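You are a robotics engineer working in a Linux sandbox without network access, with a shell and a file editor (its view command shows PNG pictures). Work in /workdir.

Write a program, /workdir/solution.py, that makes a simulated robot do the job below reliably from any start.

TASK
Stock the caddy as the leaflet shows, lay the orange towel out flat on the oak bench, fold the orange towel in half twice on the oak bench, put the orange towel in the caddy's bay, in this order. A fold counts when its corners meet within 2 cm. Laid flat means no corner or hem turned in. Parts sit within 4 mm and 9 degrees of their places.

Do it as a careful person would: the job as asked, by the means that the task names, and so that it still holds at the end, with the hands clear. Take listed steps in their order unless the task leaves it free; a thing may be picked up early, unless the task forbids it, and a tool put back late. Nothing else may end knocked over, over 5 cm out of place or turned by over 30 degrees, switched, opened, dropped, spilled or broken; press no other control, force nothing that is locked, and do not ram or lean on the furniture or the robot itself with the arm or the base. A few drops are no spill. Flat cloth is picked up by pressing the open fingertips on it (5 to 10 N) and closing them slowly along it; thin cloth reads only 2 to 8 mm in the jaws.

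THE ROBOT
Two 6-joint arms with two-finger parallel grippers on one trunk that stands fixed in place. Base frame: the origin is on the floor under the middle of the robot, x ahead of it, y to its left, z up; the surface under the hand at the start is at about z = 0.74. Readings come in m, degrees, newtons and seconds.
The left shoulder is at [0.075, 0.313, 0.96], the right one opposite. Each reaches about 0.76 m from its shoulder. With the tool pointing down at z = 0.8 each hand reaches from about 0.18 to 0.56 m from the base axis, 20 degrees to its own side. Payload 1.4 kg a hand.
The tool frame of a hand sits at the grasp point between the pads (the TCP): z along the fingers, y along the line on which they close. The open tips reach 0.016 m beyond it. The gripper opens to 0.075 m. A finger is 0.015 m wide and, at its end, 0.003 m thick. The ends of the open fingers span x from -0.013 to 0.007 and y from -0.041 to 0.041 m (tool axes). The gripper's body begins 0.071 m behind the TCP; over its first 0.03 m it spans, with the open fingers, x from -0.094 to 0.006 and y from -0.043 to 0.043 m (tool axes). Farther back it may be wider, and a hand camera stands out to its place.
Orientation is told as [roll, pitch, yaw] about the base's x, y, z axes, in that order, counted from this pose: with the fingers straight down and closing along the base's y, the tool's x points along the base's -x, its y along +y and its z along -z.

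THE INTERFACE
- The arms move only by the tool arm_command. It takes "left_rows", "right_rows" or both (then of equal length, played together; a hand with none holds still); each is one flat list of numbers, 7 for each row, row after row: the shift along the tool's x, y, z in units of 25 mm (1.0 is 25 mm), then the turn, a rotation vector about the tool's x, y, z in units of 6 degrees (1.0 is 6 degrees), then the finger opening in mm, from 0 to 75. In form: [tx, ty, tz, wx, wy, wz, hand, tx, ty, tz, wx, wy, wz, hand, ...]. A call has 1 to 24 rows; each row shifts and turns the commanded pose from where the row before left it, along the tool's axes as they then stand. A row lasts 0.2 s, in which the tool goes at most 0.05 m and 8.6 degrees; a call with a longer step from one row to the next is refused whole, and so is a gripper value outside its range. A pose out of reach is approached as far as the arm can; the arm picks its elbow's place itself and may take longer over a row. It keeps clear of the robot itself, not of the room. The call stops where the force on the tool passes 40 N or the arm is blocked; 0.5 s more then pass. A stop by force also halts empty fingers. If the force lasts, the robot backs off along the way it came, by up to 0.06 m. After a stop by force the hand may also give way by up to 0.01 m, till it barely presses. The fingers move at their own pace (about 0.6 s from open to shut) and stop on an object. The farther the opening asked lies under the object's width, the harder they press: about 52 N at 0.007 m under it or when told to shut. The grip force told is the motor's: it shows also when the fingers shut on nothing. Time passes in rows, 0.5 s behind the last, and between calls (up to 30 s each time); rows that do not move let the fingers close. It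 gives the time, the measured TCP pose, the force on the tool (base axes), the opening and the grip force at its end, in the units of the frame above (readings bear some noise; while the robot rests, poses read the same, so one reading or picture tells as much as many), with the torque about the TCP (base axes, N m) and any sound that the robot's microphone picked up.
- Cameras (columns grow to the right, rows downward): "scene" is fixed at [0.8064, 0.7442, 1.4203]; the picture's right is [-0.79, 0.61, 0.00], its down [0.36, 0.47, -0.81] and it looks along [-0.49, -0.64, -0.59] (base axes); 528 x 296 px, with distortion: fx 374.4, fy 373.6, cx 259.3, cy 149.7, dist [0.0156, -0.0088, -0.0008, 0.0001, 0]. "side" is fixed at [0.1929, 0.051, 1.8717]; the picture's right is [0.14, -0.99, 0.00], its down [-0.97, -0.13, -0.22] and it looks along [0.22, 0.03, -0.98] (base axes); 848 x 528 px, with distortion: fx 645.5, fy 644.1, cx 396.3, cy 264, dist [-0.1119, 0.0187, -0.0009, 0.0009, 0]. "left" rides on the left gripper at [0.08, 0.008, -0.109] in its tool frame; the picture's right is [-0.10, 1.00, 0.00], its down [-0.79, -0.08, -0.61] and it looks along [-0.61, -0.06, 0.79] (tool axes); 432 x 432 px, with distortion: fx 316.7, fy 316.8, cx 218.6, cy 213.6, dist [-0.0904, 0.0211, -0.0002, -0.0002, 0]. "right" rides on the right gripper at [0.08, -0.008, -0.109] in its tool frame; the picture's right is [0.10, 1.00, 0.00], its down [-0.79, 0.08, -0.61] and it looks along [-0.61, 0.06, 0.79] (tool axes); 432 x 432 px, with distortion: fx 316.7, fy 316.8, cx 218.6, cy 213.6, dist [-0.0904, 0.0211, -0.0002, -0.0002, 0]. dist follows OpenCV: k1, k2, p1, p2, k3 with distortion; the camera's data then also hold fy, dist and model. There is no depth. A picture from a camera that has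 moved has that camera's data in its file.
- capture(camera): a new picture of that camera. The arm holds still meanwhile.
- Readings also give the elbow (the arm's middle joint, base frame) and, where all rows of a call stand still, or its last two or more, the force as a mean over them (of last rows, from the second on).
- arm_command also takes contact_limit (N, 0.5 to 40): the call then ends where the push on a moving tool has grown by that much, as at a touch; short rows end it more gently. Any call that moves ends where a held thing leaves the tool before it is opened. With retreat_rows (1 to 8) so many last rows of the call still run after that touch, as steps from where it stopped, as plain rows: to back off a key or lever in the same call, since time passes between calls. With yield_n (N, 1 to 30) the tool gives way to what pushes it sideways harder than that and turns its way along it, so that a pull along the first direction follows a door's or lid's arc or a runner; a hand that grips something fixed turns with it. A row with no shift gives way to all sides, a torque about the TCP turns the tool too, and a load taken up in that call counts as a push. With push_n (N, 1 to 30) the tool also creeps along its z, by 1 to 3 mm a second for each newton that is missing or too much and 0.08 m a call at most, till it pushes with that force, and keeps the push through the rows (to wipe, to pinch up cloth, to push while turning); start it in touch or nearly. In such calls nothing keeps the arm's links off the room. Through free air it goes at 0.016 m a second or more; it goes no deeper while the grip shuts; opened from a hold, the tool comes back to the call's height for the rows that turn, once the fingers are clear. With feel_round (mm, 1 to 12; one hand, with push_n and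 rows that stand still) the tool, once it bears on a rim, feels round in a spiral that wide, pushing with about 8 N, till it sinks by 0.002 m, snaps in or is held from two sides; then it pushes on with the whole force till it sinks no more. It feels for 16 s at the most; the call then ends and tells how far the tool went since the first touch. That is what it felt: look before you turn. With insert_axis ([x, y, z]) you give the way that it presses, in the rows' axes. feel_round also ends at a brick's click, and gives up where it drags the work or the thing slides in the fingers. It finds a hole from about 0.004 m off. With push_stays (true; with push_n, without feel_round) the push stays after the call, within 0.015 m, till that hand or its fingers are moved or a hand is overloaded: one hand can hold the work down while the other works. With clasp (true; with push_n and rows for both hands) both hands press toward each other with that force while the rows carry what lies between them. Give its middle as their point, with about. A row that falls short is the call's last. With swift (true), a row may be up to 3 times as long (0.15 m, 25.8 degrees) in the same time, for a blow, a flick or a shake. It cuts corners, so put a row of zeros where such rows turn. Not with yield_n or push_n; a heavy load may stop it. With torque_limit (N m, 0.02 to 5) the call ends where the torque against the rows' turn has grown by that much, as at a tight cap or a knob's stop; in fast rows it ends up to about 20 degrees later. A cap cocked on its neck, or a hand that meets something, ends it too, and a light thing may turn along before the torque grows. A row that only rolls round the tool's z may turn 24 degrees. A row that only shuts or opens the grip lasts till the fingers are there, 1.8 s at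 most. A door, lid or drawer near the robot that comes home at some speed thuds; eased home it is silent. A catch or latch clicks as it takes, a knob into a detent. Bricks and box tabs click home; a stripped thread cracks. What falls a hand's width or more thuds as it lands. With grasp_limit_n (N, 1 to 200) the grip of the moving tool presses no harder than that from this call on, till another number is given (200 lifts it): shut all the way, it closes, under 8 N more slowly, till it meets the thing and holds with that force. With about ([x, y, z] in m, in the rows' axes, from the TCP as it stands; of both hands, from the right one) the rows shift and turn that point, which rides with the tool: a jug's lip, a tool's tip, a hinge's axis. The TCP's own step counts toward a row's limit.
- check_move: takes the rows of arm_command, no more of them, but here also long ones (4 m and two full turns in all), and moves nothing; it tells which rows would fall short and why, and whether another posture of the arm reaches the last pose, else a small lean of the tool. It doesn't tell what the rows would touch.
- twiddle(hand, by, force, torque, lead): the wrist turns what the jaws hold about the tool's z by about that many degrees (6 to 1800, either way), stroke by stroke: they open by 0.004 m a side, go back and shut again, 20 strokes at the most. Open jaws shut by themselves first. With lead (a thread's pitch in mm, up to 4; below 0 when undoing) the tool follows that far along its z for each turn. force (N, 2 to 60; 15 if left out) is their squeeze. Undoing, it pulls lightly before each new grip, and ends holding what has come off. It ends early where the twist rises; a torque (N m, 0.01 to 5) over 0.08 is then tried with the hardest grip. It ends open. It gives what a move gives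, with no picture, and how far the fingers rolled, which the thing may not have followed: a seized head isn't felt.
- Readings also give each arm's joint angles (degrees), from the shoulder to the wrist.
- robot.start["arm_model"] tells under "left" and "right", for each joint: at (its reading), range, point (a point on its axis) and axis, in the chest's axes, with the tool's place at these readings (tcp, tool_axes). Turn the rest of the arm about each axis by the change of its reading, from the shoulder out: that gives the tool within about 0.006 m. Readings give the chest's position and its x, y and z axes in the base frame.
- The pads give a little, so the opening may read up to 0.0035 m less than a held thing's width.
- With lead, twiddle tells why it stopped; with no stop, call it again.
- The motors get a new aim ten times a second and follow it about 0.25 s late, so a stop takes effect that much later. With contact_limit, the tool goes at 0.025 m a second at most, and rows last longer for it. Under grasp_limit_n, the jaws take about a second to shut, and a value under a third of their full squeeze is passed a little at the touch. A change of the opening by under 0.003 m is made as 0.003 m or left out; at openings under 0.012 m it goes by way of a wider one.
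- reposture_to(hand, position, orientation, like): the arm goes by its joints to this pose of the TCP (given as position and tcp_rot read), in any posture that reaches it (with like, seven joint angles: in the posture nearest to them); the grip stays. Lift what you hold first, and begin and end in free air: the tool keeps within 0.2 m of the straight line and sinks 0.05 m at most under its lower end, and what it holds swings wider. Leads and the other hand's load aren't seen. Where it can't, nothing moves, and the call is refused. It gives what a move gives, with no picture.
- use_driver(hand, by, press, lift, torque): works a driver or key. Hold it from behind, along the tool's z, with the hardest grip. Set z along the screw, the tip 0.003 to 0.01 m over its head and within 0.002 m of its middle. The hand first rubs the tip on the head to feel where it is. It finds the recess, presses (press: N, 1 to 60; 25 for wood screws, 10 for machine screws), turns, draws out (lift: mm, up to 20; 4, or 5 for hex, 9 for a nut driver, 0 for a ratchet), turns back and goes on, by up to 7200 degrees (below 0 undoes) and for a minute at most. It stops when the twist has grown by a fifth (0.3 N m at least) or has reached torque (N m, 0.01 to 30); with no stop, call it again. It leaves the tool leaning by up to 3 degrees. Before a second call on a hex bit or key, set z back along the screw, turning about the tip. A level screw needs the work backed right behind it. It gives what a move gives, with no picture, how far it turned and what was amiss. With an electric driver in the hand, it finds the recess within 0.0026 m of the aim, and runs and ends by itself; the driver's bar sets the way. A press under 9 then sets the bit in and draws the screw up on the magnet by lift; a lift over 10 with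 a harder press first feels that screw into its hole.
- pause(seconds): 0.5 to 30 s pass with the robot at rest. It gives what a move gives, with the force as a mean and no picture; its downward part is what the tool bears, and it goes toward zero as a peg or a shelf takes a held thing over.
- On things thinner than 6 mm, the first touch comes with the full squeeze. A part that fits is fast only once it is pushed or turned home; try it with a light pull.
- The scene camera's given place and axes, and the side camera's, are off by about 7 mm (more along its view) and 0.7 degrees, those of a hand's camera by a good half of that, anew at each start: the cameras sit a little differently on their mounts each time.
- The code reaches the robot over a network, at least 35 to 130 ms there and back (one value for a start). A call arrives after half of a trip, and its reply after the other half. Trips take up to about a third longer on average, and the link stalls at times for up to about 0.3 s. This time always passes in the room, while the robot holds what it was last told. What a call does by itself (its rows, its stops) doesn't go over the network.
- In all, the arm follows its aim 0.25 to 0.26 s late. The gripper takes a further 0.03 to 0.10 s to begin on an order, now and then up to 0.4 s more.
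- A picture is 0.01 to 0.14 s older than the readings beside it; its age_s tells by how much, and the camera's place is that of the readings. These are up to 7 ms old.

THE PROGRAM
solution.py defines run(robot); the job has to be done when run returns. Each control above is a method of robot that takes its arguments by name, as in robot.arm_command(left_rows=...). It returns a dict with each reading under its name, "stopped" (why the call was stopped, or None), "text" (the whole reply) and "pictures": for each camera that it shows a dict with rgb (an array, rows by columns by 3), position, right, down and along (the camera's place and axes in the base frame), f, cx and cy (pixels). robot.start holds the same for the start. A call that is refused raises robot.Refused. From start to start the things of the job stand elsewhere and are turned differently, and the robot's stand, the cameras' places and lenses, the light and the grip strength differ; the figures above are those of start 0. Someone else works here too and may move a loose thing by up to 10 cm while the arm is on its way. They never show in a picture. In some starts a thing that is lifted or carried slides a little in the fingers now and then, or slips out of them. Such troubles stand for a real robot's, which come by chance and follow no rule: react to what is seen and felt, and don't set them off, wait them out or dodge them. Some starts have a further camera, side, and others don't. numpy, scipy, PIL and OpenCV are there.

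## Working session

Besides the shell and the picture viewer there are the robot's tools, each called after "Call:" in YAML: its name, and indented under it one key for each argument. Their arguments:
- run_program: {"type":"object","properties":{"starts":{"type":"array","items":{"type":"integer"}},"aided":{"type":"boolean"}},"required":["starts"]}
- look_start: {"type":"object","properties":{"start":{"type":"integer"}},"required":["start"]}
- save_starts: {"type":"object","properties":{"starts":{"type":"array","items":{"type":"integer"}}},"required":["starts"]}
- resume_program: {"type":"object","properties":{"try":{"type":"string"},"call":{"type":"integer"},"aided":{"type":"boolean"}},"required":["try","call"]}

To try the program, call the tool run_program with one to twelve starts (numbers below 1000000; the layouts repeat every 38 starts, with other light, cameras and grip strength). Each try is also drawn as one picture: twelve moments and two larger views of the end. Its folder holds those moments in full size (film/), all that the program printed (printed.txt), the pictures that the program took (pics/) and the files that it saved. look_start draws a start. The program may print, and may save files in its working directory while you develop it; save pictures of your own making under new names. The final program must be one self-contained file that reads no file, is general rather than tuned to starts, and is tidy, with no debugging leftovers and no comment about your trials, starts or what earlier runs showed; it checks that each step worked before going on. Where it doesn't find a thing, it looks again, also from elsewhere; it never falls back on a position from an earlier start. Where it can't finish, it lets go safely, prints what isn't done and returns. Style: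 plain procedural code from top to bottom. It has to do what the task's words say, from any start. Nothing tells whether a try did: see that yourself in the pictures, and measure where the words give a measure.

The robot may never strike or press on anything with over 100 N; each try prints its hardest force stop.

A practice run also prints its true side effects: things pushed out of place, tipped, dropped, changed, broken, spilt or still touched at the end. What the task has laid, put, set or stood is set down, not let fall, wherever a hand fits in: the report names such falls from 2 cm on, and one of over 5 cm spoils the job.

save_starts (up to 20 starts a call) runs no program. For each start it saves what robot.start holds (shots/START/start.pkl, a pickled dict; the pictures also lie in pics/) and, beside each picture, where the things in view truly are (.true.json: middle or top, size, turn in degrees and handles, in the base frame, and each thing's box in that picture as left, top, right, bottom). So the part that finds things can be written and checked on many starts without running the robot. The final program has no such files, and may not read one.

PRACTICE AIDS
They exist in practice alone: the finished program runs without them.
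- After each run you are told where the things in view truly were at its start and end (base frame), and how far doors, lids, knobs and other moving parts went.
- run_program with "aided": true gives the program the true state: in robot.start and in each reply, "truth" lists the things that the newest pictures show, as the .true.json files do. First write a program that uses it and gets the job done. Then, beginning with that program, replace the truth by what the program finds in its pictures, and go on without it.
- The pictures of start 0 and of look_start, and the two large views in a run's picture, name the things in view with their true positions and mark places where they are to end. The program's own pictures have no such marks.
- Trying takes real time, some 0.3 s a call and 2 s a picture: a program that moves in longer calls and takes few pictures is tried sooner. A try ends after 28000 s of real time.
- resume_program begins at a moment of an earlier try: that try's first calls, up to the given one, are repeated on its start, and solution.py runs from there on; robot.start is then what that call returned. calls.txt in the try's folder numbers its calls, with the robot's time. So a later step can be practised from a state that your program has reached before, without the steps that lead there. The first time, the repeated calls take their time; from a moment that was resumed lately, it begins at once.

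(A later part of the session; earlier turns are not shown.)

```bash
cd /workdir; cat mk.sh; wc -l src/*.py prof.py; cat src/job.py; cat src/dev.py
```

```text
cat src/kin.py src/cam.py src/see.py prof.py src/see2.py src/cal.py src/bench.py src/move.py src/survey.py src/stock.py $(ls src/towel.py 2>/dev/null) ${1:-src/job.py} src/dev.py > solution.py; python -m py_compile solution.py
    77 src/bench.py
   175 src/cal.py
    43 src/cam.py
    62 src/dev.py
    56 src/devmore.py
    63 src/devmotion.py
    33 src/exp_stow.py
   160 src/job.py
    97 src/kin.py
   375 src/move.py
    57 src/see.py
   231 src/see2.py
   421 src/stock.py
   202 src/survey.py
   975 src/towel.py
     7 prof.py
  3034 total


# ---------------------------------------------------------------- the job

TOWEL_STEPS = ["lay the towel flat", "fold the towel twice", "put the towel in the bay"]


def slack():
    """How much is added to the measures that a fold has to meet, once the time is running out."""
    return float(np.interp(time_left(), (0, 0.12, 0.4), (0.012, 0.002, 0)))


def see_caddy():
    """Finds the caddy anew."""
    park("left")
    for turn, tilt in ((0, 10), (45, 10)):
        view = look_at("right", np.mean([hole_of(name) for name in SUPPLIES], axis=0), turn, tilt, 0.3)
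        seen = view and spot(view, "caddy")
        log('caddy', truth_of(seen) if seen else None)  #dev
        if seen:
            record(view, seen, 0.008)
            return True
    return look_for("caddy")


def see_layers(layers):
    return see_towel(BENCH_Z + layers * PLY / 1.5)


def fold_to_strip(cloth):
    """Folds the flat towel once. Gives it as it is then seen and where its lower corners lie, or None."""
    for misses in range(4):
        under = fold_once(cloth, misses)
        cloth = see_layers(2 if under else 1)
        if under and cloth:
            return cloth, under
        if not cloth or not is_flat(cloth):
            break
    return None


def fold_to_packet(cloth, under):
    """Checks the first fold at both ends, and makes the second. Gives what fold_again gives."""
    for misses in range(4):
        if not cloth or not is_strip(cloth):
            break
        corners = {hand: see_corners(hand, cloth, heading(way), BENCH_Z + 2 * PLY) for hand, way in (("right", -90), ("left", 180))}
        if not all(corners.values()):
            break
        corners = {hand: seen + [under[hand]] * (not misses) for hand, seen in corners.items()}
        log('STRIP', [round(1000 * spread(c), 1) for c in corners.values()], {h[0]: (u[:2] * 1000).round(1).tolist() for h, u in under.items()})  #dev
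        if spread(corners["right"]) > 0.021 + slack() or spread(corners["left"]) > 0.022 + slack():
            break
        if lower := fold_again(cloth, corners, misses):
            return lower
        cloth = see_layers(2)
    return None


def corners_apart(cloth, floor, under=()):
    """How far apart the corners of the twice folded towel show, counting those known to lie under it. The rounded hems add about 3 mm to that."""
    corners = cloth and is_packet(cloth) and see_corners("right", cloth, state["hems"], floor + 4 * PLY)
    log('PACKET', round(1000 * spread(corners + list(under)), 1) if corners else 99, [(u[:2] * 1000).round(1) for u in under], bool(corners))  #dev
    return spread(corners + list(under)) if corners else math.inf


def stow_towel(cloth):
    """Puts the folded towel into the bay. Gives how far apart its corners then show, which is endless if it doesn't lie there."""
    for attempt in range(6):
        see_caddy()
        if not attempt and hem_options(cloth)[0][0][0] < 2:
            shove(cloth)
        elif stow(cloth, attempt):
            cloth = see_stowed()
            snap('end', ('scene',))  #dev
            return corners_apart(cloth, CADDY_FLOOR) if cloth and in_bay(cloth) else math.inf
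        cloth = see_layers(4)
        if corners_apart(cloth, BENCH_Z) > 0.022 + slack():
            break
    return math.inf


def do_towel(middle, ahead, undone):
    """Lays the towel flat, folds it and stows it. False if it has to be begun anew."""
    cloth = lay_flat(middle, ahead)
    mark('laid')  #dev
    if not cloth:
        return False
    del undone[0]
    strip = fold_to_strip(cloth)
    under = strip and fold_to_packet(*strip)
    cloth = under and see_layers(4)
    if not cloth or corners_apart(cloth, BENCH_Z, under) > 0.02 + slack():
        return False
    del undone[0]
    off = stow_towel(cloth)
    if off < math.inf:
        undone[:] = ["keep the towel's corners within 2 cm"] if off > 0.0235 else []
    return off < 0.0235 + slack()


def do_job(undone):
    """Does the steps in their order, and strikes each from the list when it is seen to be done."""
    if not survey():
        return
    log('survey', layout(), {n: truth_of(t) for n, t in state['things'].items() if n in PROFILES or n == 'caddy'}, state.get('front'))  #dev
    for name in SUPPLIES:
        state['busy'] = name  #dev
        if not (stock(name) or not any(holding(hand) for hand in OTHER) and stock(name)):
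            return
        log('STOCK', name, True, true_miss(name))  #dev
        del undone[0]
    mark('stocked')  #dev
    set_grip(OTHER, 0.075, grasp_limit_n=200)
    see_caddy()
    middle, ahead = make_room()
    mark('room')  #dev
    for _ in range(20):
        undone[:] = TOWEL_STEPS
        if do_towel(middle, ahead, undone) or not time_left():
            break
        log('ROUND', undone)  #dev
    log('ROUND', undone or None)  #dev


def let_go_safely():
    """Sets down what the hands still hold, and takes them away."""
    for hand in OTHER:
        if holding(hand):
            put_aside(hand)
        if holding(hand) and lower(hand, level_at(foot_now(hand))):
            let_go(hand, UP)
    pinching = [hand for hand in OTHER if not state["held"][hand] and state["grip"][hand] == 0]
    if pinching:
        put_down(pinching)
    for hand in OTHER:
        park(hand)


def return_tray(undone):
    """Slides the tray back if it was moved aside."""
    if "tray home" in state:
        undone.append("slide the tray back")
        see_tray()
        if slide_tray(state["tray home"]):
            undone.pop()
        park("left")


def run(robot):
    undone = ["stock the %s supply" % name for name in SUPPLIES] + TOWEL_STEPS
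    begin(robot)
    for part in (lambda: do_job(undone), let_go_safely, lambda: return_tray(undone)):
        try:
            part()
        except Exception as error:
            log(traceback.format_exc())  #dev
            if isinstance(error, TimeoutError): state['capped'] = True  #dev
            print("stopped:", repr(error))
    print("not done: " + ", ".join(undone) if undone else "done")


import pickle, time, traceback
LOG = []
NM = dict(blue='blue screen spray', red='red air blower', white='white swab tube', yellow='yellow key brush', green='green gel tub', purple='purple lube bottle', pink='pink keycap puller', caddy='grey cleaning caddy', towel='orange towel', tray='beige supplies tray')
TRUTH = {}
np.set_printoptions(suppress=True, legacy='1.25', linewidth=300)
def log(*a):
    with open('log.txt', 'a') as f: print('%d' % state.get('reply', {}).get('time', 0), '#%d' % len(LOG), *a, file=f)
def extra():
    return ' | '.join(l[:260] for l in state['reply']['text'].split('\n') if not l.startswith(('left_', 'right_', 'time', 'chest', 'left joint', 'right joint', 'stopped')) and l.strip() and 'truth' not in l[:20])
def keep(view, reply):
    for t in reply.get('truth') or []:
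        o = TRUTH.get(t['name'])
        if o and 'centre' in t and 'centre' in o and np.linalg.norm(np.subtract(t['centre'], o['centre'])) > 0.008 and t['name'] != NM.get(state.get('busy')):
            log('MOVED', t['name'], o['centre'], t['centre'], t.get('tilt'))
        TRUTH[t['name']] = t
    LOG.append(dict({k: view[k] for k in ('K', 'dist', 't', 'R', 'hand', 'joints', 'opening', 'tool')}, png=cv2.imencode('.png', view['rgb'])[1], truth=reply.get('truth'),
                    held=state['held'][view['hand']], things={n: {k: v for k, v in t.items()} for n, t in state['things'].items()}, unknowns=dict(state['unknowns'])))
def truth_of(t):
    T = TRUTH.get(NM[t['name']])
    o = 'm%.2f n%d ' % (t['match'], len(t['edges'][0])) if 'match' in t else ''
    if not T: return o + str(np.round(t['at'], 3))
    c = t['at'] + (t['axes'][:, 2] * HEIGHTS[t['name']] / 2 if t['name'] in HEIGHTS else -0.014 * UP)
    return o + 'err' + str(np.round((c - T['centre']) * 1000, 1)) + ' tilt %s' % T.get('tilt')
def true_miss(name):
    T, C = TRUTH.get(NM[name]), TRUTH.get(NM['caddy'])
    if not T or not C: return ''
    h = np.array(C['centre']) + rot(UP * np.radians(C['yaw'])) @ [RINGS[name][0], RINGS[name][1], 0.014 + HEIGHTS[name] / 2]
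    return 'miss' + str(np.round((T['centre'] - h) * 1000, 1)) + ' tilt %s' % T.get('tilt')
def save():
    pickle.dump(dict(log=LOG, snaps=SNAPS, cloths=CLOTHS, state={k: v for k, v in state.items() if k not in ('robot', 'reply')}), open('log.pkl', 'wb'))
def mark(name):
    state['reply'] = state['robot'].arm_command(left_rows=STILL + [state['grip']['left']])
    log('MARK', name, state['reply']['time'])
    pickle.dump({k: v for k, v in state.items() if k not in ('robot',)} | dict(reply={k: v for k, v in state['reply'].items() if k != 'pictures'}), open(name + '.pkl', 'wb'))
LAYOUTS = {0: [0.407, -0.29], 1: [0.46, -0.345], 2: [0.507, -0.415], 3: [0.332, -0.326], 4: [0.535, -0.339], 5: [0.473, -0.293], 6: [0.451, -0.374], 7: [0.446, -0.377], 8: [0.414, -0.446], 9: [0.554, -0.425], 10: [0.499, -0.39], 11: [0.321, -0.293], 12: [0.472, -0.315], 13: [0.524, -0.368], 14: [0.444, -0.334], 15: [0.419, -0.312], 16: [0.461, -0.405], 17: [0.462, -0.335], 18: [0.511, -0.36], 19: [0.46, -0.437], 20: [0.478, -0.295], 21: [0.419, -0.318], 22: [0.439, -0.261], 23: [0.428, -0.438], 24: [0.416, -0.301], 25: [0.391, -0.383], 26: [0.465, -0.442], 27: [0.451, -0.306], 28: [0.369, -0.373], 29: [0.449, -0.355], 30: [0.365, -0.455], 31: [0.466, -0.382], 32: [0.475, -0.305], 33: [0.497, -0.355], 34: [0.469, -0.28], 35: [0.455, -0.198], 36: [0.455, -0.452], 37: [0.543, -0.425]}
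def layout():
    c = state['things']['caddy']['at'][:2]
    return min(LAYOUTS, key=lambda i: np.linalg.norm(c - LAYOUTS[i]))
def snap(tag, cams=('side', 'scene')):
    if tag == 'seen' and 'truth' in state['robot'].start and state['reply']['time'] > CAP and 'lay_flat' in [f.name for f in traceback.extract_stack()]: raise TimeoutError('cap')
    if tag in SKIP: return
    for c in cams:
        r = state['robot'].capture(camera=c)
        for t in r.get('truth') or []: TRUTH[t['name']] = t
        SNAPS.append((tag, c, cv2.imencode('.png', r['pictures'][c]['rgb'])[1]))
    T = TRUTH.get(NM['towel'])
    if T: log('TOWEL', tag, (np.array(T['own_corners']) * 1000).round().astype(int).tolist(), T['lies_open'], T['top_z'], {k: v for k, v in T.items() if k not in ('name', 'centre', 'corners', 'own_corners', 'lies_open', 'top_z', 'box')} or '')
SKIP = ('hung', 'lain', 'opened', 'over', 'low', 'scooped', '1pinched', '2pinched'); SNAPS = []; CLOTHS = []; CAP = 880
def true_corners():
    T = TRUTH.get(NM['towel'])
    return 'true%s' % (np.array(T['own_corners']) * 1000).round().astype(int).tolist() if T else ''
job = run
def run(robot):
    t0 = time.time()
    try:
        job(robot)
    except Exception:
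        log(traceback.format_exc()); print('CRASH')
    log('END real', round(time.time() - t0), 'cpu', round(time.process_time()))
    save()
```

```bash
cd /workdir; cat src/towel.py | head -520
```

```text
# ---------------------------------------------------------------- seeing the towel

SIDE = 0.31
FINE = 0.002
CLOTH_Z = BENCH_Z + 0.003


def dark_lines(view):
    """How much darker each pixel is than what lies to both sides of it, as at a crease or a loose edge."""
    shade = np.log(cv2.GaussianBlur(view["colour"][..., :2].sum(-1), (0, 0), 1.0) + 20)
    return cv2.morphologyEx(shade, cv2.MORPH_BLACKHAT, cv2.getStructuringElement(cv2.MORPH_ELLIPSE, (11, 11)))


def cloth_map(views, middle, z=CLOTH_Z):
    """The towel as seen from above on a fine grid: how deep inside it each cell lies, its creases, and its outline, anticlockwise.

    A view that is at odds with the others is left out."""
    span = np.arange(-0.32, 0.32, FINE)
    points = np.stack(np.broadcast_arrays(middle[0] + span[:, None], middle[1] + span[None, :], z), -1)
    layers = np.array([[sample(image, pixels) for image in (view["clear"], colour_mask(view, "orange"), dark_lines(view))] for view in views for pixels in [project(view, points)]])
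    clear, orange, dark = np.moveaxis(layers * (layers[:, :1] > 0.99), 1, 0)
    odds = (clear * np.abs(orange - orange.sum(0) / np.maximum(clear.sum(0), 1))).sum((1, 2)) * FINE ** 2
    log('odds', odds.round(4))  #dev
    clear, orange, dark = (layer[odds < 0.003 + 1.6 * np.median(odds)] for layer in (clear, orange, dark))
    origin, seen, share = points[0, 0], clear.sum(0), orange.sum(0) / np.maximum(clear.sum(0), 1)
    labels, count = ndimage.label(ndimage.binary_closing(ndimage.binary_opening(share > 0.5, iterations=2), iterations=2))
    if not count or np.bincount(labels.ravel())[1:].max() * FINE ** 2 < 0.004:
        return None
    mask = ndimage.binary_erosion(ndimage.binary_fill_holes(labels == 1 + np.argmax(np.bincount(labels.ravel())[1:])))
    cells = max(cv2.findContours(mask.T.astype(np.uint8), cv2.RETR_EXTERNAL, cv2.CHAIN_APPROX_NONE)[0], key=len)[::-1, 0]
    ring = ndimage.gaussian_filter1d(cells * FINE, 1.0, axis=0, mode="wrap")
    run = np.concatenate([[0], np.cumsum(np.linalg.norm(np.roll(ring, -1, 0) - ring, axis=1))])
    outline = np.column_stack([np.interp(np.arange(0, run[-1], FINE), run[:-1], ring[:, k], period=run[-1]) for k in (0, 1)])
    return {"origin": origin, "creases": (dark > 0.06).sum(0) >= 2, "outline": origin + np.pad(outline, ((0, 0), (0, 1))), "area": mask.sum() * FINE ** 2,
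            "depth": FINE * (ndimage.distance_transform_edt(mask) - ndimage.distance_transform_edt(~mask)).astype(np.float32),
            "middle": origin + np.append(np.argwhere(mask).mean(0) * FINE, 0), "unseen": int((ndimage.binary_dilation(mask, iterations=3) & ~mask & (seen == 0)).sum())}


def depth_in(cloth, points):
    """How far inside the towel's outline the points lie."""
    return sample(cloth["depth"] + 1, (np.asarray(points) - cloth["origin"])[..., 1::-1] / FINE) - 1


def corners_of(cloth, reach=0.026):
    """The sharp corners of the outline: place, angle, and the ways along the two edges."""
    outline, k = cloth["outline"], round(reach / FINE)
    after, before = np.roll(outline, -k, 0) - outline, np.roll(outline, k, 0) - outline
    angle = np.degrees(np.arctan2(np.cross(after, before)[:, 2], (after * before).sum(1))) % 360
    sharpest = np.nonzero((angle == ndimage.minimum_filter1d(angle, 2 * k + 1, mode="wrap")) & (angle < 135))[0]
    return [{"at": outline[i] - 0.002 * unit(after[i] + before[i]), "angle": angle[i], "index": i} for i in sharpest]


def whole_hems(cloth):
    """The stretches of the outline that are straight, as long as a side and end in corners: how far each is from that, and its ends, anticlockwise."""
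    corners, hems = corners_of(cloth), []
    for a in corners:
        for b in corners:
            chord = b["at"] - a["at"]
            if abs(np.linalg.norm(chord) - SIDE) < 0.025 and max(a["angle"], b["angle"]) < 122:
                between = np.roll(cloth["outline"], -a["index"], 0)[:(b["index"] - a["index"]) % len(cloth["outline"])]
                bend = np.abs((between - a["at"]) @ cross(UP, unit(chord))).max()
                if bend < 0.06:
                    hems.append((150 * abs(np.linalg.norm(chord) - SIDE + 0.005) + 80 * bend + 0.04 * (abs(a["angle"] - 95) + abs(b["angle"] - 95)), a["at"], b["at"]))
    return hems


def box_of(cloth):
    """The four corners, anticlockwise, of the straight sides that best fit the outline."""
    outline = cloth["outline"]
    box = np.pad(cv2.boxPoints(cv2.minAreaRect((outline[:, :2] * 1000).astype(np.float32))) / 1000.0, ((0, 0), (0, 1))) + outline[0, 2] * UP
    box = box[np.argsort([bearing(corner - box.mean(0)) for corner in box])]
    normals, offsets = [], []
    for a, b in zip(box, np.roll(box, -1, 0)):
        along, inward = ((outline - a) @ np.column_stack([unit(b - a), cross(UP, unit(b - a))])).T
        own = (np.abs(along / np.linalg.norm(b - a) - 0.5) < 0.4) & (inward < 0.3 * np.linalg.norm(box - np.roll(box, 1, 0), axis=1).min())
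        slope, start = np.polyfit(along[own], inward[own], 1) if own.sum() > 5 else (0.0, 0.0)
        normals.append(cross(UP, unit(b - a)) - slope * unit(b - a))
        offsets.append(normals[-1] @ a + start)
    return np.array([np.linalg.solve([normals[k - 1], normals[k], UP], [offsets[k - 1], offsets[k], outline[0, 2]]) for k in range(4)])


def shows_as(cloth, least, most, share=0.97, blunt=0.013):
    """Whether the towel fills that share of a box whose short and long sides lie between these lengths, and comes that near to its corners."""
    box = box_of(cloth)
    sides = np.linalg.norm(box - np.roll(box, 1, 0), axis=1).reshape(2, 2)
    sides = sides[:, np.argsort(sides.sum(0))]
    log('shape', np.round(box[:, :2], 3).tolist(), (sides.T * 1000).round().tolist(), depth_in(cloth, box).round(3), round(cloth['area'] / sides.mean(0).prod(), 3))  #dev
    return (sides > least).all() and (sides < most).all() and cloth["area"] > share * sides.mean(0).prod() and depth_in(cloth, box).min() > -blunt


def creased(cloth, depth):
    """Whether a crease or a loose edge shows farther inside the outline than this."""
    log('creases', [int((cloth["creases"] & (cloth["depth"] > d)).sum()) for d in (0.008, 0.012, 0.016, 0.02, 0.03)])  #dev
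    return (cloth["creases"] & (cloth["depth"] > depth)).sum() > 12


def is_flat(cloth):
    """Whether the towel shows as its whole square, with no corner or hem turned in."""
    return shows_as(cloth, SIDE - 0.017, SIDE + 0.016) and not creased(cloth, 0.01)


def note_towel(middle, way=heading(0), half=(SIDE / 2, SIDE / 2), height=0.05):
    state["things"]["towel"] = {"name": "towel", "at": np.array([*middle[:2], BENCH_Z]), "axes": rot(UP * math.radians(bearing(way))), "half": np.array(half), "top": BENCH_Z + height}


def see_towel(z=CLOTH_Z):
    """Both hands look down on the towel in turn. Where it isn't, they look over the bench for it."""
    for attempt in range(3):
        views, middle = [], state["things"].get("towel", {}).get("at")
        for hand in OTHER if middle is not None else ():
            park(OTHER[hand])
            state["grip"][hand] = 75.0
            for shift, tilt in ((-0.08, -15), (0.05, -5)):
                views.append(look_at(hand, middle + [shift, 0, 0], -0.6 * bearing(middle - ARM_BASE[hand]), tilt, 0.38))
        park("right")
        cloth = cloth_map([view for view in views if view], middle, z) if any(views) else None
        if cloth:
            box = box_of(cloth)
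            note_towel(box.mean(0), box[1] - box[0], np.linalg.norm(box[1:3] - box[:2], axis=1) / 2)
            CLOTHS.append(cloth); log('cloth', round(cloth['area'] / SIDE ** 2, 3), cloth['unseen'], cloth['middle'].round(3)); snap('seen', ('side',) * ('side' in state['robot'].start['pictures']) or ('scene',))  #dev
            if cloth["unseen"] < 10 or (attempt and np.linalg.norm(box.mean(0) - middle) < 0.03):
                return cloth
        else:
            park("left")
            note_heap(look_over(OUTLOOKS))
    return cloth


def edge_shift(view, start, end, outward):
    """How far outward of this line the view shows the towel's edge, or 0 if it doesn't show it."""
    steps = np.arange(-0.04, 0.04, 0.001)
    pixels = project(view, np.linspace(start, end, 16)[:, None] + steps[:, None] * outward)
    clear, orange = sample(view["clear"], pixels) > 0.99, sample(colour_mask(view, "orange"), pixels) > 0.5
    inside, beyond = (ndimage.minimum_filter1d(clear & part, 7, axis=1) for part in (orange, ~orange))
    found = np.array([steps[4 + np.argmax(row)] + 0.0005 for row in inside[:, :-8] & beyond[:, 8:] if row.any()])
    agreeing = max((found[np.abs(found - shift) < 0.003] for shift in found), key=len, default=[])
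    log('edge', len(found), len(agreeing), np.round(np.mean(agreeing), 4) if len(agreeing) else '')  #dev
    return float(np.mean(agreeing)) if len(agreeing) >= 4 else 0.0


def corner_of(cloth, way):
    """The corner of the towel's box that lies this way and to the right of it, and the two ways that lead outward from it."""
    box = box_of(cloth)
    k = int(np.argmax(box @ (way + cross(way, UP))))
    return box[k], np.array([unit(box[k] - box[k - 1]), unit(box[k] - box[(k + 1) % 4])])


def corner_score(shade, inside):
    """How well each cell of a picture from above shows as a corner: two edges lead away from it, beyond which it gets darker or the towel ends."""
    rim = ndimage.binary_dilation(inside) & ~ndimage.binary_erosion(inside, iterations=3, border_value=1)
    edges = []
    for turned in (np.asarray, np.transpose):
        drop = ndimage.maximum_filter1d(np.roll(turned(shade), 2, 0) - np.roll(turned(shade), -2, 0), 3, axis=0)
        drop = np.where(turned(rim), 0.1, np.clip(drop, -0.1, 0.1) * turned(inside))
        slanted = [np.mean([np.roll(drop, (round(slope * k), k), (0, 1)) for k in range(6, 50, 3)], axis=0) for slope in np.arange(-0.42, 0.43, 0.06)]
        edges.append(turned(np.max(slanted, axis=0)))
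    return np.minimum(*edges) * inside


def loose_corners(view, corner, ways):
    """The corners of the layers that the view shows near this corner of the towel: first the top layer's, then the outermost ones."""
    span = np.arange(-0.075, 0.03, 0.0005)
    points = corner + span[:, None, None] * ways[0] + span[None, :, None] * ways[1]
    pixels = project(view, points)
    labels, _ = ndimage.label(ndimage.binary_opening(sample(colour_mask(view, "orange"), pixels) * (sample(view["clear"], pixels) > 0.99) > 0.5, iterations=2))
    inside = labels == 1 + np.argmax(np.bincount(labels.ravel(), minlength=2)[1:])
    score = corner_score(cv2.GaussianBlur(sample(np.log(view["colour"][..., :2].sum(-1) + 20), pixels), (0, 0), 1.2), inside)[60:, 60:]
    points, inside = points[60:, 60:], inside[60:, 60:]
    if inside.sum() < 400:
        return []
    outermost = [points[inside][np.argmax(points[inside] @ (slant @ ways))] for slant in np.array([[1, 1], [2.1, 1], [1, 2.1]])]
    peaks = points[(score > 0.065) & (score == ndimage.maximum_filter(score, 7))]
    return [min(peaks, key=lambda peak: peak @ ways.sum(0), default=outermost[0])] + outermost


def see_corners(hand, cloth, way, top):
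    """The hand looks straight down on a corner of the folded towel, whose top lies at that height, for the corners of its layers."""
    corner, ways = corner_of(cloth, way)
    park(OTHER[hand])
    state["grip"][hand] = 75.0
    view = look_at(hand, corner - 0.008 * ways.sum(0), 0, -22, 0.21)
    corners = loose_corners(view, np.append(corner[:2], top - 0.001), ways) if view else []
    log('CORNERS', hand, round(top, 3), round(1000 * spread(corners)), (np.array(corners + [corner])[:, :2] * 1000).round(1).tolist(), ways[0].round(3).tolist(), true_corners())  #dev
    return corners


def spread(corners):
    """The widest distance between these corners, seen from above."""
    return max((np.linalg.norm((a - b)[:2]) for a in corners for b in corners), default=math.inf)


def bounds(corners, ways):
    """The middle and the outer corner of the least box, along these ways, that holds the corners."""
    own, back = np.array(corners) @ ways.T, np.linalg.pinv(ways).T
    return (own.min(0) + own.max(0)) / 2 @ back, own.max(0) @ back


# ---------------------------------------------------------------- handling cloth
# A hold is where the fingertips touch the cloth and how the hand is turned: x, y, z, yaw, tilt and lean.
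# The tilt keeps both fingertips level; the lean raises the left one.

TIP = np.array([0.005, 0.0, 0.016])
LOW_TILTS, HIGH_TILTS = range(-12, 43, 6), range(-11, 71, 9)
GOOD = 6.0
THINNEST, EMPTY = 0.002, 0.0012
SIDES = {"left": 1, "right": -1}


def hold_pose(hold):
    R = rot(heading(hold[3]) * math.radians(hold[5])) @ tool_axes(hold[3], hold[4])
    return hold[:3] - R @ TIP, R


def hold_now(hand):
    p, R = tool_now(hand)
    yaw, lean, back = Rotation.from_matrix(R @ TOOL_DOWN.T).as_euler("ZXY", degrees=True)
    return np.array([*(p + R @ TIP), yaw, -back, lean])


def shifted(hold, shift):
    return hold + np.pad(shift, (0, 3))


def above(hold, height):
    return shifted(hold, height * UP)


def off_trunk(hand, hold):
    """The hold, tilted or set forward as far as it takes to keep the hand off the robot's trunk."""
    changes = sorted(((ahead, more) for ahead in np.arange(0, 0.06, 0.003) for more in range(-30, 31, 2)), key=lambda change: 3000 * change[0] + abs(change[1]))
    holds = (hold + [ahead, 0, 0, 0, more, 0] for ahead, more in changes if not more or LOW_TILTS[0] <= hold[4] + more <= 46)
    return next((near for near in holds if to_trunk(hold_pose(near)) > 0.005 and (near[4] == hold[4] or within_reach(hand, hold_pose(near)) > 0)), hold)


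def lead(stations, step=0.02, **options):
    """Leads the hands together through the stations, each of which gives a hold for every hand."""
    stations = [{hand: hold_now(hand) for hand in stations[0]}] + [{hand: off_trunk(hand, hold) for hand, hold in holds.items()} for holds in stations]
    paths = {hand: [] for hand in stations[0]}
    for a, b in zip(stations, stations[1:]):
        count = max(steps_between(hold_pose(a[hand]), hold_pose(b[hand]), step) for hand in paths)
        for hand in paths:
            paths[hand] += [read_joints(hand, *hold_pose(hold)) for hold in np.linspace(a[hand], b[hand], count + 1)[1:]]
    return command(paths, **options)


def room_for(hand, hold, opening):
    return clearance(hand, hold_pose(hold), opening, None, ("towel", "bench"))


def ease(hand, hold, opening=0.04, push=7):
    """The merit of a hold: the degrees that the joints have left there, or 1 for each 3 mm of clearance, also when it is pressed down."""
    pose = hold_pose(hold)
    reach = within_reach(hand, pose)
    if reach > -8 and hold[2] < BENCH_Z + 0.012 and to_trunk(pose) < 0.04:
        q = read_joints(hand, *pose)
        reach = min(reach, to_trunk(pose_for(hand, q + give_of(hand, TIP, push + 2, q))) / 0.002)
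    return min(reach, room_for(hand, hold, opening) / 0.003 - 2, GOOD) if reach > -8 else reach
< truncated lines 260-265 >
... candidates:
        least = GOOD
        for merit in merits(candidate):
            least = min(least, merit)
            if least <= best[0] + 0.1:
                break
        else:
            best = least, candidate
        if best[0] >= GOOD:
            break
    return best


def hold_options(hand, places, tilt, tilts, opening=0.04, push=7):
    """Holds at these places, rows of cost, point, yaw and lean, with each tilt: their merits and the holds, the best first."""
    options = [(min(merit, 4 * merit) - cost - 0.04 * abs(hold[4] - tilt), hold) for cost, point, yaw, lean in places
               for hold in (np.array([*point, yaw, t, lean]) for t in tilts) for merit in [ease(hand, hold, opening, push)]]
    return sorted(options, key=lambda option: -option[0])[:40]


def best_station(options):
    """The holds, one from each hand's options, that suit best and keep the arms apart, after their merit."""
    if len(options) == 1:
        return next((choices[0][0], {hand: choices[0][1]}) for hand, choices in options.items())
    left, right = ([(merit, hold, arm_balls(hand, read_joints(hand, *hold_pose(hold)))) for merit, hold in options[hand]] for hand in OTHER)
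    merit, a, b = max(((min(a[0], b[0]) + 0.5 * max(a[0], b[0]) + 1000 * min(apart(a[2], b[2]) - 0.022, 0), a[1], b[1]) for a in left for b in right), key=lambda choice: choice[0])
    return merit / 1.5, {"left": a, "right": b}


def station(wishes, twists=(0, -12, 12, -28, 28), leans=(1.0, 0.6, 0.3, 0.0)):
    """The holds nearest to the wished ones that the hands can take, at the same points."""
    tilts = LOW_TILTS if min(wish[2] for wish in wishes.values()) < 0.8 else HIGH_TILTS
    merit, holds = best_station({hand: hold_options(hand, [(0.1 * abs(twist) + 0.08 * abs(lean - wish[5]), wish[:3], wish[3] + twist, lean)
                                                           for twist in twists for lean in {part * wish[5] for part in leans}], wish[4], tilts) for hand, wish in wishes.items()})
    log('station', round(merit, 1), {h[0]: np.round(v, 3).tolist() for h, v in holds.items()})  #dev
    return holds


def pinch_places(cloth, corner, yaw, opening, margin):
    """For yaws about this one, the place nearest to the corner that has both open fingertips on the cloth."""
    span = np.arange(-0.08, 0.081, 0.002)
    points, places = corner + np.stack(np.meshgrid(span, span, [0.0]), -1).reshape(-1, 3), []
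    for turn in range(-165, 166, 15):
        tips = [points + s * (opening / 2 + 0.002) * heading(yaw + turn + 90) + a * heading(yaw + turn) for s in (-1, 1) for a in (-0.002, 0.004)]
        far = np.linalg.norm(points - corner, axis=1) + (np.min([depth_in(cloth, tip) for tip in tips], axis=0) < margin)
        places.append((0.05 * abs(turn) + 150 * max(0.0, far.min() - 0.5 * opening - 1.5 * margin), points[np.argmin(far)], yaw + turn, 0.0))
    return places


def bear_on(hand, hold, force):
    """Lowers the fingers in small steps till they rest, and bears on them."""
    for _ in range(8):
        gap = hold_now(hand)[2] - hold[2]
        if gap < 0.001 or (nudge(hand, min(gap, 0.004))[2] > -0.0008 and gap < 0.003):
            break
    for push in (2.0, force):
        for _ in range(4):
            if press(hand, TIP, push)[2] > -0.0012:
                break
    log('pressed', hand, np.round((hold_now(hand) - hold) * [1000, 1000, 1000, 1, 1, 1], 1), state['reply'][hand + '_contact_force'], extra())  #dev


def touch_down(hand, hold, opening, force):
    """Sets the open fingers on the cloth. False if something is in the way or the hand doesn't get there."""
    if room_for(hand, hold, opening) < 0:
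        log('IN THE WAY', hand, hold.round(3))  #dev
        return False
    state["grip"][hand], hover = 1000 * opening, min(hold[2] - BENCH_Z, 0.007) + 0.007
    travel(hand, hold_pose(above(hold, hover + 0.022)), ("towel",))
    lead([{hand: above(hold, hover + 0.004)}], 0.008)
    settle(hand, hold_pose(above(hold, hover))[0], 0.0015)
    if np.linalg.norm((hold_now(hand) - above(hold, hover))[:3]) > 0.018:
        return False
    bear_on(hand, hold, force)
    return True


def rub(ways, force, opening=None):
    """Leads each hand through its holds while the fingertips bear down with this force."""
    paths = {hand: [read_joints(hand, *hold_pose(hold)) for hold in holds] for hand, holds in ways.items()}
    return command({hand: [q + give_of(hand, TIP, force, q) for q in path] for hand, path in paths.items()}, True, opening)


def closing_way(hold, way):
    """The level line along which the fingers close, pointing more or less that way."""
    return heading(hold[3] + 90) * np.sign(heading(hold[3] + 90) @ way)


def closed_to(width, hold, opening, inward, scoop):
    """The hold once the fingers have closed to this width, the inner one standing still. The hand leans on, up to the scoop's angle, to keep the outer one down."""
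    first = math.radians(abs(hold[5]))
    lean = min(math.asin(min(1.0, opening * math.sin(first) / max(width, 0.001))), max(first, math.radians(scoop)))
    shift = (opening * math.cos(first) - width * math.cos(lean)) / 2 * closing_way(hold, inward)
    return np.append(shifted(hold, shift)[:5], math.copysign(math.degrees(lean), hold[5]))


def scoop_for(hand, hold, opening, push, inward, most):
    """The most that the hand can lean over while its fingers close."""
    return next((scoop for scoop in range(most, 15, -8) if ease(hand, closed_to(0.014, hold, opening, inward, scoop), 0.025, push) > 0), 0)


def close_on(holds, opening, force, inward, most):
    """Closes the fingers slowly along the cloth; those on the inward side, if there is one, stay where they are. False if they don't get shut."""
    for part in (1.0, 1.0, 0.8, 0.6):
        ways, count = {}, int(max(width_now(hand) for hand in holds) / 0.004) + 1
        for hand, hold in holds.items():
            scoop = scoop_for(hand, hold, opening, force, inward, most * (part > 0.9))
            way = np.array([closed_to(width, hold, opening, inward, scoop) for width in np.linspace(width_now(hand), 0, count + 1)])
            ways[hand] = hold_now(hand) + way[1:] - way[0]
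        if not (rub(ways, part * force, 0.0) or set_grip(holds, 0.0)):
            for hand in holds: log('closed', hand, np.round((hold_now(hand) - holds[hand]) * [1000, 1000, 1000, 1, 1, 1], 1), state['reply'][hand + '_contact_force'], width_now(hand), 'scoop', scoop, part, extra())  #dev
            return True
        for hand in holds:
            state["grip"][hand] = 1000 * width_now(hand)
            relax(hand)
            press(hand, TIP, part * force)
    log('NOT SHUT')  #dev
    return False


def has_cloth(hands, least):
    return all(width_now(hand) > least for hand in hands)


def release(ways, opening, stroke=0.0, onward=np.zeros(3), rise=0.0):
    """Opens the fingers bit by bit while the hands right themselves; of each pair only the one that is ahead along the hand's way moves.

    The other then rises by so much and strokes flat what they held, along that way and onward, and the hands go up."""
    holds = {hand: hold_now(hand) for hand in ways}
    ways = {hand: closing_way(holds[hand], way) for hand, way in ways.items()}
    stations = [{hand: shifted(hold, part * (opening - width_now(hand)) / 2 * ways[hand]) * [1, 1, 1, 1, 1, (1 - part) ** 2] for hand, hold in holds.items()}
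                for part in np.linspace(0, 1, 9)[1:]]
    lead(stations, touching=True, opening=opening)
    snap('opened', ('scene',))  #dev
    risen = {hand: above(hold, rise) for hand, hold in stations[-1].items()}
    stroked = {hand: shifted(hold, stroke * (unit(ways[hand] + onward) + 0.2 * UP)) for hand, hold in risen.items()}
    if stroke:
        lead([risen] * bool(rise) + [stroked], 0.006, touching=True)
    lead([{hand: above(hold, 0.025) for hand, hold in stroked.items()}, station({hand: above(hold, 0.06) for hand, hold in stations[-1].items()}, (0,))], 0.012)


def pinch(holds, opening, force, inward, least, scoop=0):
    """Presses the open fingers on the cloth, closes them along it and lifts a little. Lets go again if the jaws hold too little.

    Gives the holds with the fingers shut where the inner one stood, at the height at which each hand has felt the cloth."""
    if all(touch_down(hand, hold, opening, force) for hand, hold in holds.items()):
        felt = {hand: np.array([*(hold_now(hand) + np.pad(opening / 2 * closing_way(hold, inward), (0, 3)))[:2],
                                CLOTH_Z + np.clip(hold_now(hand)[2] - hold[2], -0.004, 0.003), *hold[3:]]) for hand, hold in holds.items()}
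        if close_on(holds, opening, force, inward, scoop):
            lead([{hand: np.array([*hold_now(hand)[:2], hold[2] + 0.01, *hold[3:]]) for hand, hold in holds.items()}], 0.004)
            if has_cloth(holds, least):
                return felt
    log('PINCH FAILED', [width_now(hand) for hand in holds])  #dev
    release({hand: -inward for hand in holds}, opening)
    return None


def carry(stations, least, step=0.015, touching=True):
    """Leads the hands through the stations with the cloth. False if they lose it or don't get there."""
    for _ in range(3):
        if not lead(stations, step, touching=touching) or not has_cloth(stations[0], least):
            break
        away = [sum(np.linalg.norm((hold_now(hand) - hold)[:3]) for hand, hold in holds.items()) for holds in stations]
        stations = stations[min(int(np.argmin(away)) + 1, len(stations) - 1):]
    return has_cloth(stations[0], least) and all(np.linalg.norm((hold_now(hand) - hold)[:3]) < 0.04 for hand, hold in stations[-1].items())


def put_down(hands):
    """Lowers the hands, and what cloth they still hold, to the nearest free part of the bench, and lets go there."""
    log('PUT DOWN', [width_now(hand) for hand in hands])  #dev
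    here = {hand: hold_now(hand) for hand in hands}
    shifts = sorted((np.array([x, y, 0]) for x in np.arange(-0.2, 0.21, 0.02) for y in np.arange(-0.5, 0.51, 0.02)), key=np.linalg.norm)
    places = {hand: np.array([*hold[:2], CLOTH_Z + 0.025]) for hand, hold in here.items()}
    shift = next((shift for shift in shifts for points in [shift + list(places.values())]
                  if gaps(points, ("towel", "bench")).min() > 0.06 and points[:, 0].min() > max(state["front"] + 0.04, 0.27)), shifts[0])
    if any(width_now(hand) > EMPTY for hand in hands):
        carry([station({hand: shifted(hold, shift) for hand, hold in here.items()}),
               station({hand: np.array([*(places[hand] + shift), hold[3], 10, 0]) for hand, hold in here.items()})], -1)
    release({hand: np.zeros(3) for hand in hands}, 0.05)


# ---------------------------------------------------------------- making room

def patch_points(middle, ahead):
    span = np.linspace(-SIDE / 2, SIDE / 2, 11)
    return middle + np.array([[a, b] for a in span for b in span if max(abs(a), abs(b)) > SIDE / 2 - 0.001]) @ [ahead, cross(UP, ahead)]


def best_patch():
    """The best patch of the bench for the spread towel: its merit, its middle and the way that its far hem faces."""
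    def merits(patch):
        _, middle, ahead = patch
        yield GOOD - 25 * max(0.0, middle[1] - 0.08) - 40 * max(0.0, 0.035 - middle[1])
        for without, more, liked in ((("leaflet",), 0.0, 0.04), ((), 0.008, 0.024)):
            room = gaps(patch_points(middle, ahead), ("bench", "towel") + without).min() + more
            yield min(GOOD * room / liked, (room - 0.01) / 0.0005)
        for hand, side in (("right", -1), ("left", 1)):
            holds = [np.array([*(middle + (SIDE / 2 - 0.012) * ahead + side * (SIDE / 2 - inset) * cross(UP, ahead)), bearing(ahead) - side * yaw, tilt, 0])
                     for inset in (0.025, 0.055) for yaw, tilt in ((60, 18), (60, 30), (45, 24), (45, 30), (45, 36))]
            yield best_of(holds, lambda hold: [3 + ease(hand, hold)])[0]

    best = max(state["front"] + 0.018, 0.27)
    patches = [(abs(y - 0.05) + 0.006 * abs(turn) + 3 * abs(near - best), np.array([near + SIDE / 2 * (1 + math.sin(math.radians(abs(turn)))), y, CLOTH_Z]), heading(turn))
               for turn in (0, -6, 6, -12, 12) for near in best + np.arange(-0.035, 0.03, 0.007) if near > state["front"] + 0.008 for y in np.arange(-0.1, 0.2, 0.008)]
    merit, (_, middle, ahead) = best_of(sorted(patches, key=lambda patch: patch[0]), merits)
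    return merit, middle, ahead


def see_tray():
    """Finds the tray anew."""
    park("right")
    for distance in (0.33, 0.42):
        at = state["things"]["tray"]["at"]
        views = [view for turn in (-25, 25) for view in [look_at("left", at, turn, -5, distance)] if view]
        tray = views and find_tray(views, at)
        log('tray', tray and (tray['at'].round(3), round(bearing(tray['axes'][:, 0])), round(tray['score'], 2)), TRUTH.get(NM['tray'], {}).get('centre'), TRUTH.get(NM['tray'], {}).get('yaw'))  #dev
        if tray:
            state["things"]["tray"] = dict(tray, name="tray")
            return True
    return False


def slide_tray(goal):
    """The left hand takes the empty tray by the middle of a long wall and slides it to the goal."""
    for _ in range(3):
        tray = state["things"].pop("tray")
        shift, across = goal - tray["at"], tray["axes"][:, 1] * np.sign(tray["axes"][1, 1])
        wall = tray["at"] + (TRAY_HALF[1] - 0.003) * across + 0.007 * UP
        hold = best_of([np.array([*wall, bearing(across) - 90, tilt, 0]) for tilt in sorted(LOW_TILTS, key=abs)], lambda hold: (ease("left", hold), ease("left", shifted(hold, shift))))[1]
        state["things"]["tray"], state["grip"]["left"] = tray, 40.0
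        travel("left", hold_pose(above(hold, 0.04)))
        lead([{"left": above(hold, 0.004)}], 0.008)
        settle("left", hold_pose(hold)[0], 0.0015)
        set_grip(["left"], 0.0, grasp_limit_n=200)
        log('tray held', width_now('left'), state['reply']['left_contact_force'])  #dev
        lead([{"left": shifted(hold_now("left"), shift + 0.001 * UP)}], 0.008, touching=True)
        set_grip(["left"], 0.03)
        lead([{"left": above(hold_now("left"), 0.05)}], 0.01)
        tray["at"] = goal
        if see_tray() and np.linalg.norm(state["things"]["tray"]["at"] - goal) < 0.015:
            return True
    return False


def make_room():
    """Chooses the patch for the towel, and slides the tray aside if it leaves too little room."""
    seen = "tray" in state["things"] and see_tray()
    merit, *patch = best_patch()
    if seen and merit < GOOD - 0.5:
        tray = state["things"].pop("tray")
        better, *wider = best_patch()
        state["things"]["tray"] = tray
        if better > merit + 0.5:
            state["tray home"] = tray["at"]
            places = [tray["at"] + [0, y, 0] for y in np.arange(0.02, max(0.03, state["left end"] - 0.06 - tray["at"][1]), 0.01)]
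            slide_tray(max(places, key=lambda at: min(gap_to_box(dict(tray, at=at), TRAY_HALF, TRAY_TOP, patch_points(*wider)).min(), 0.045)))
```

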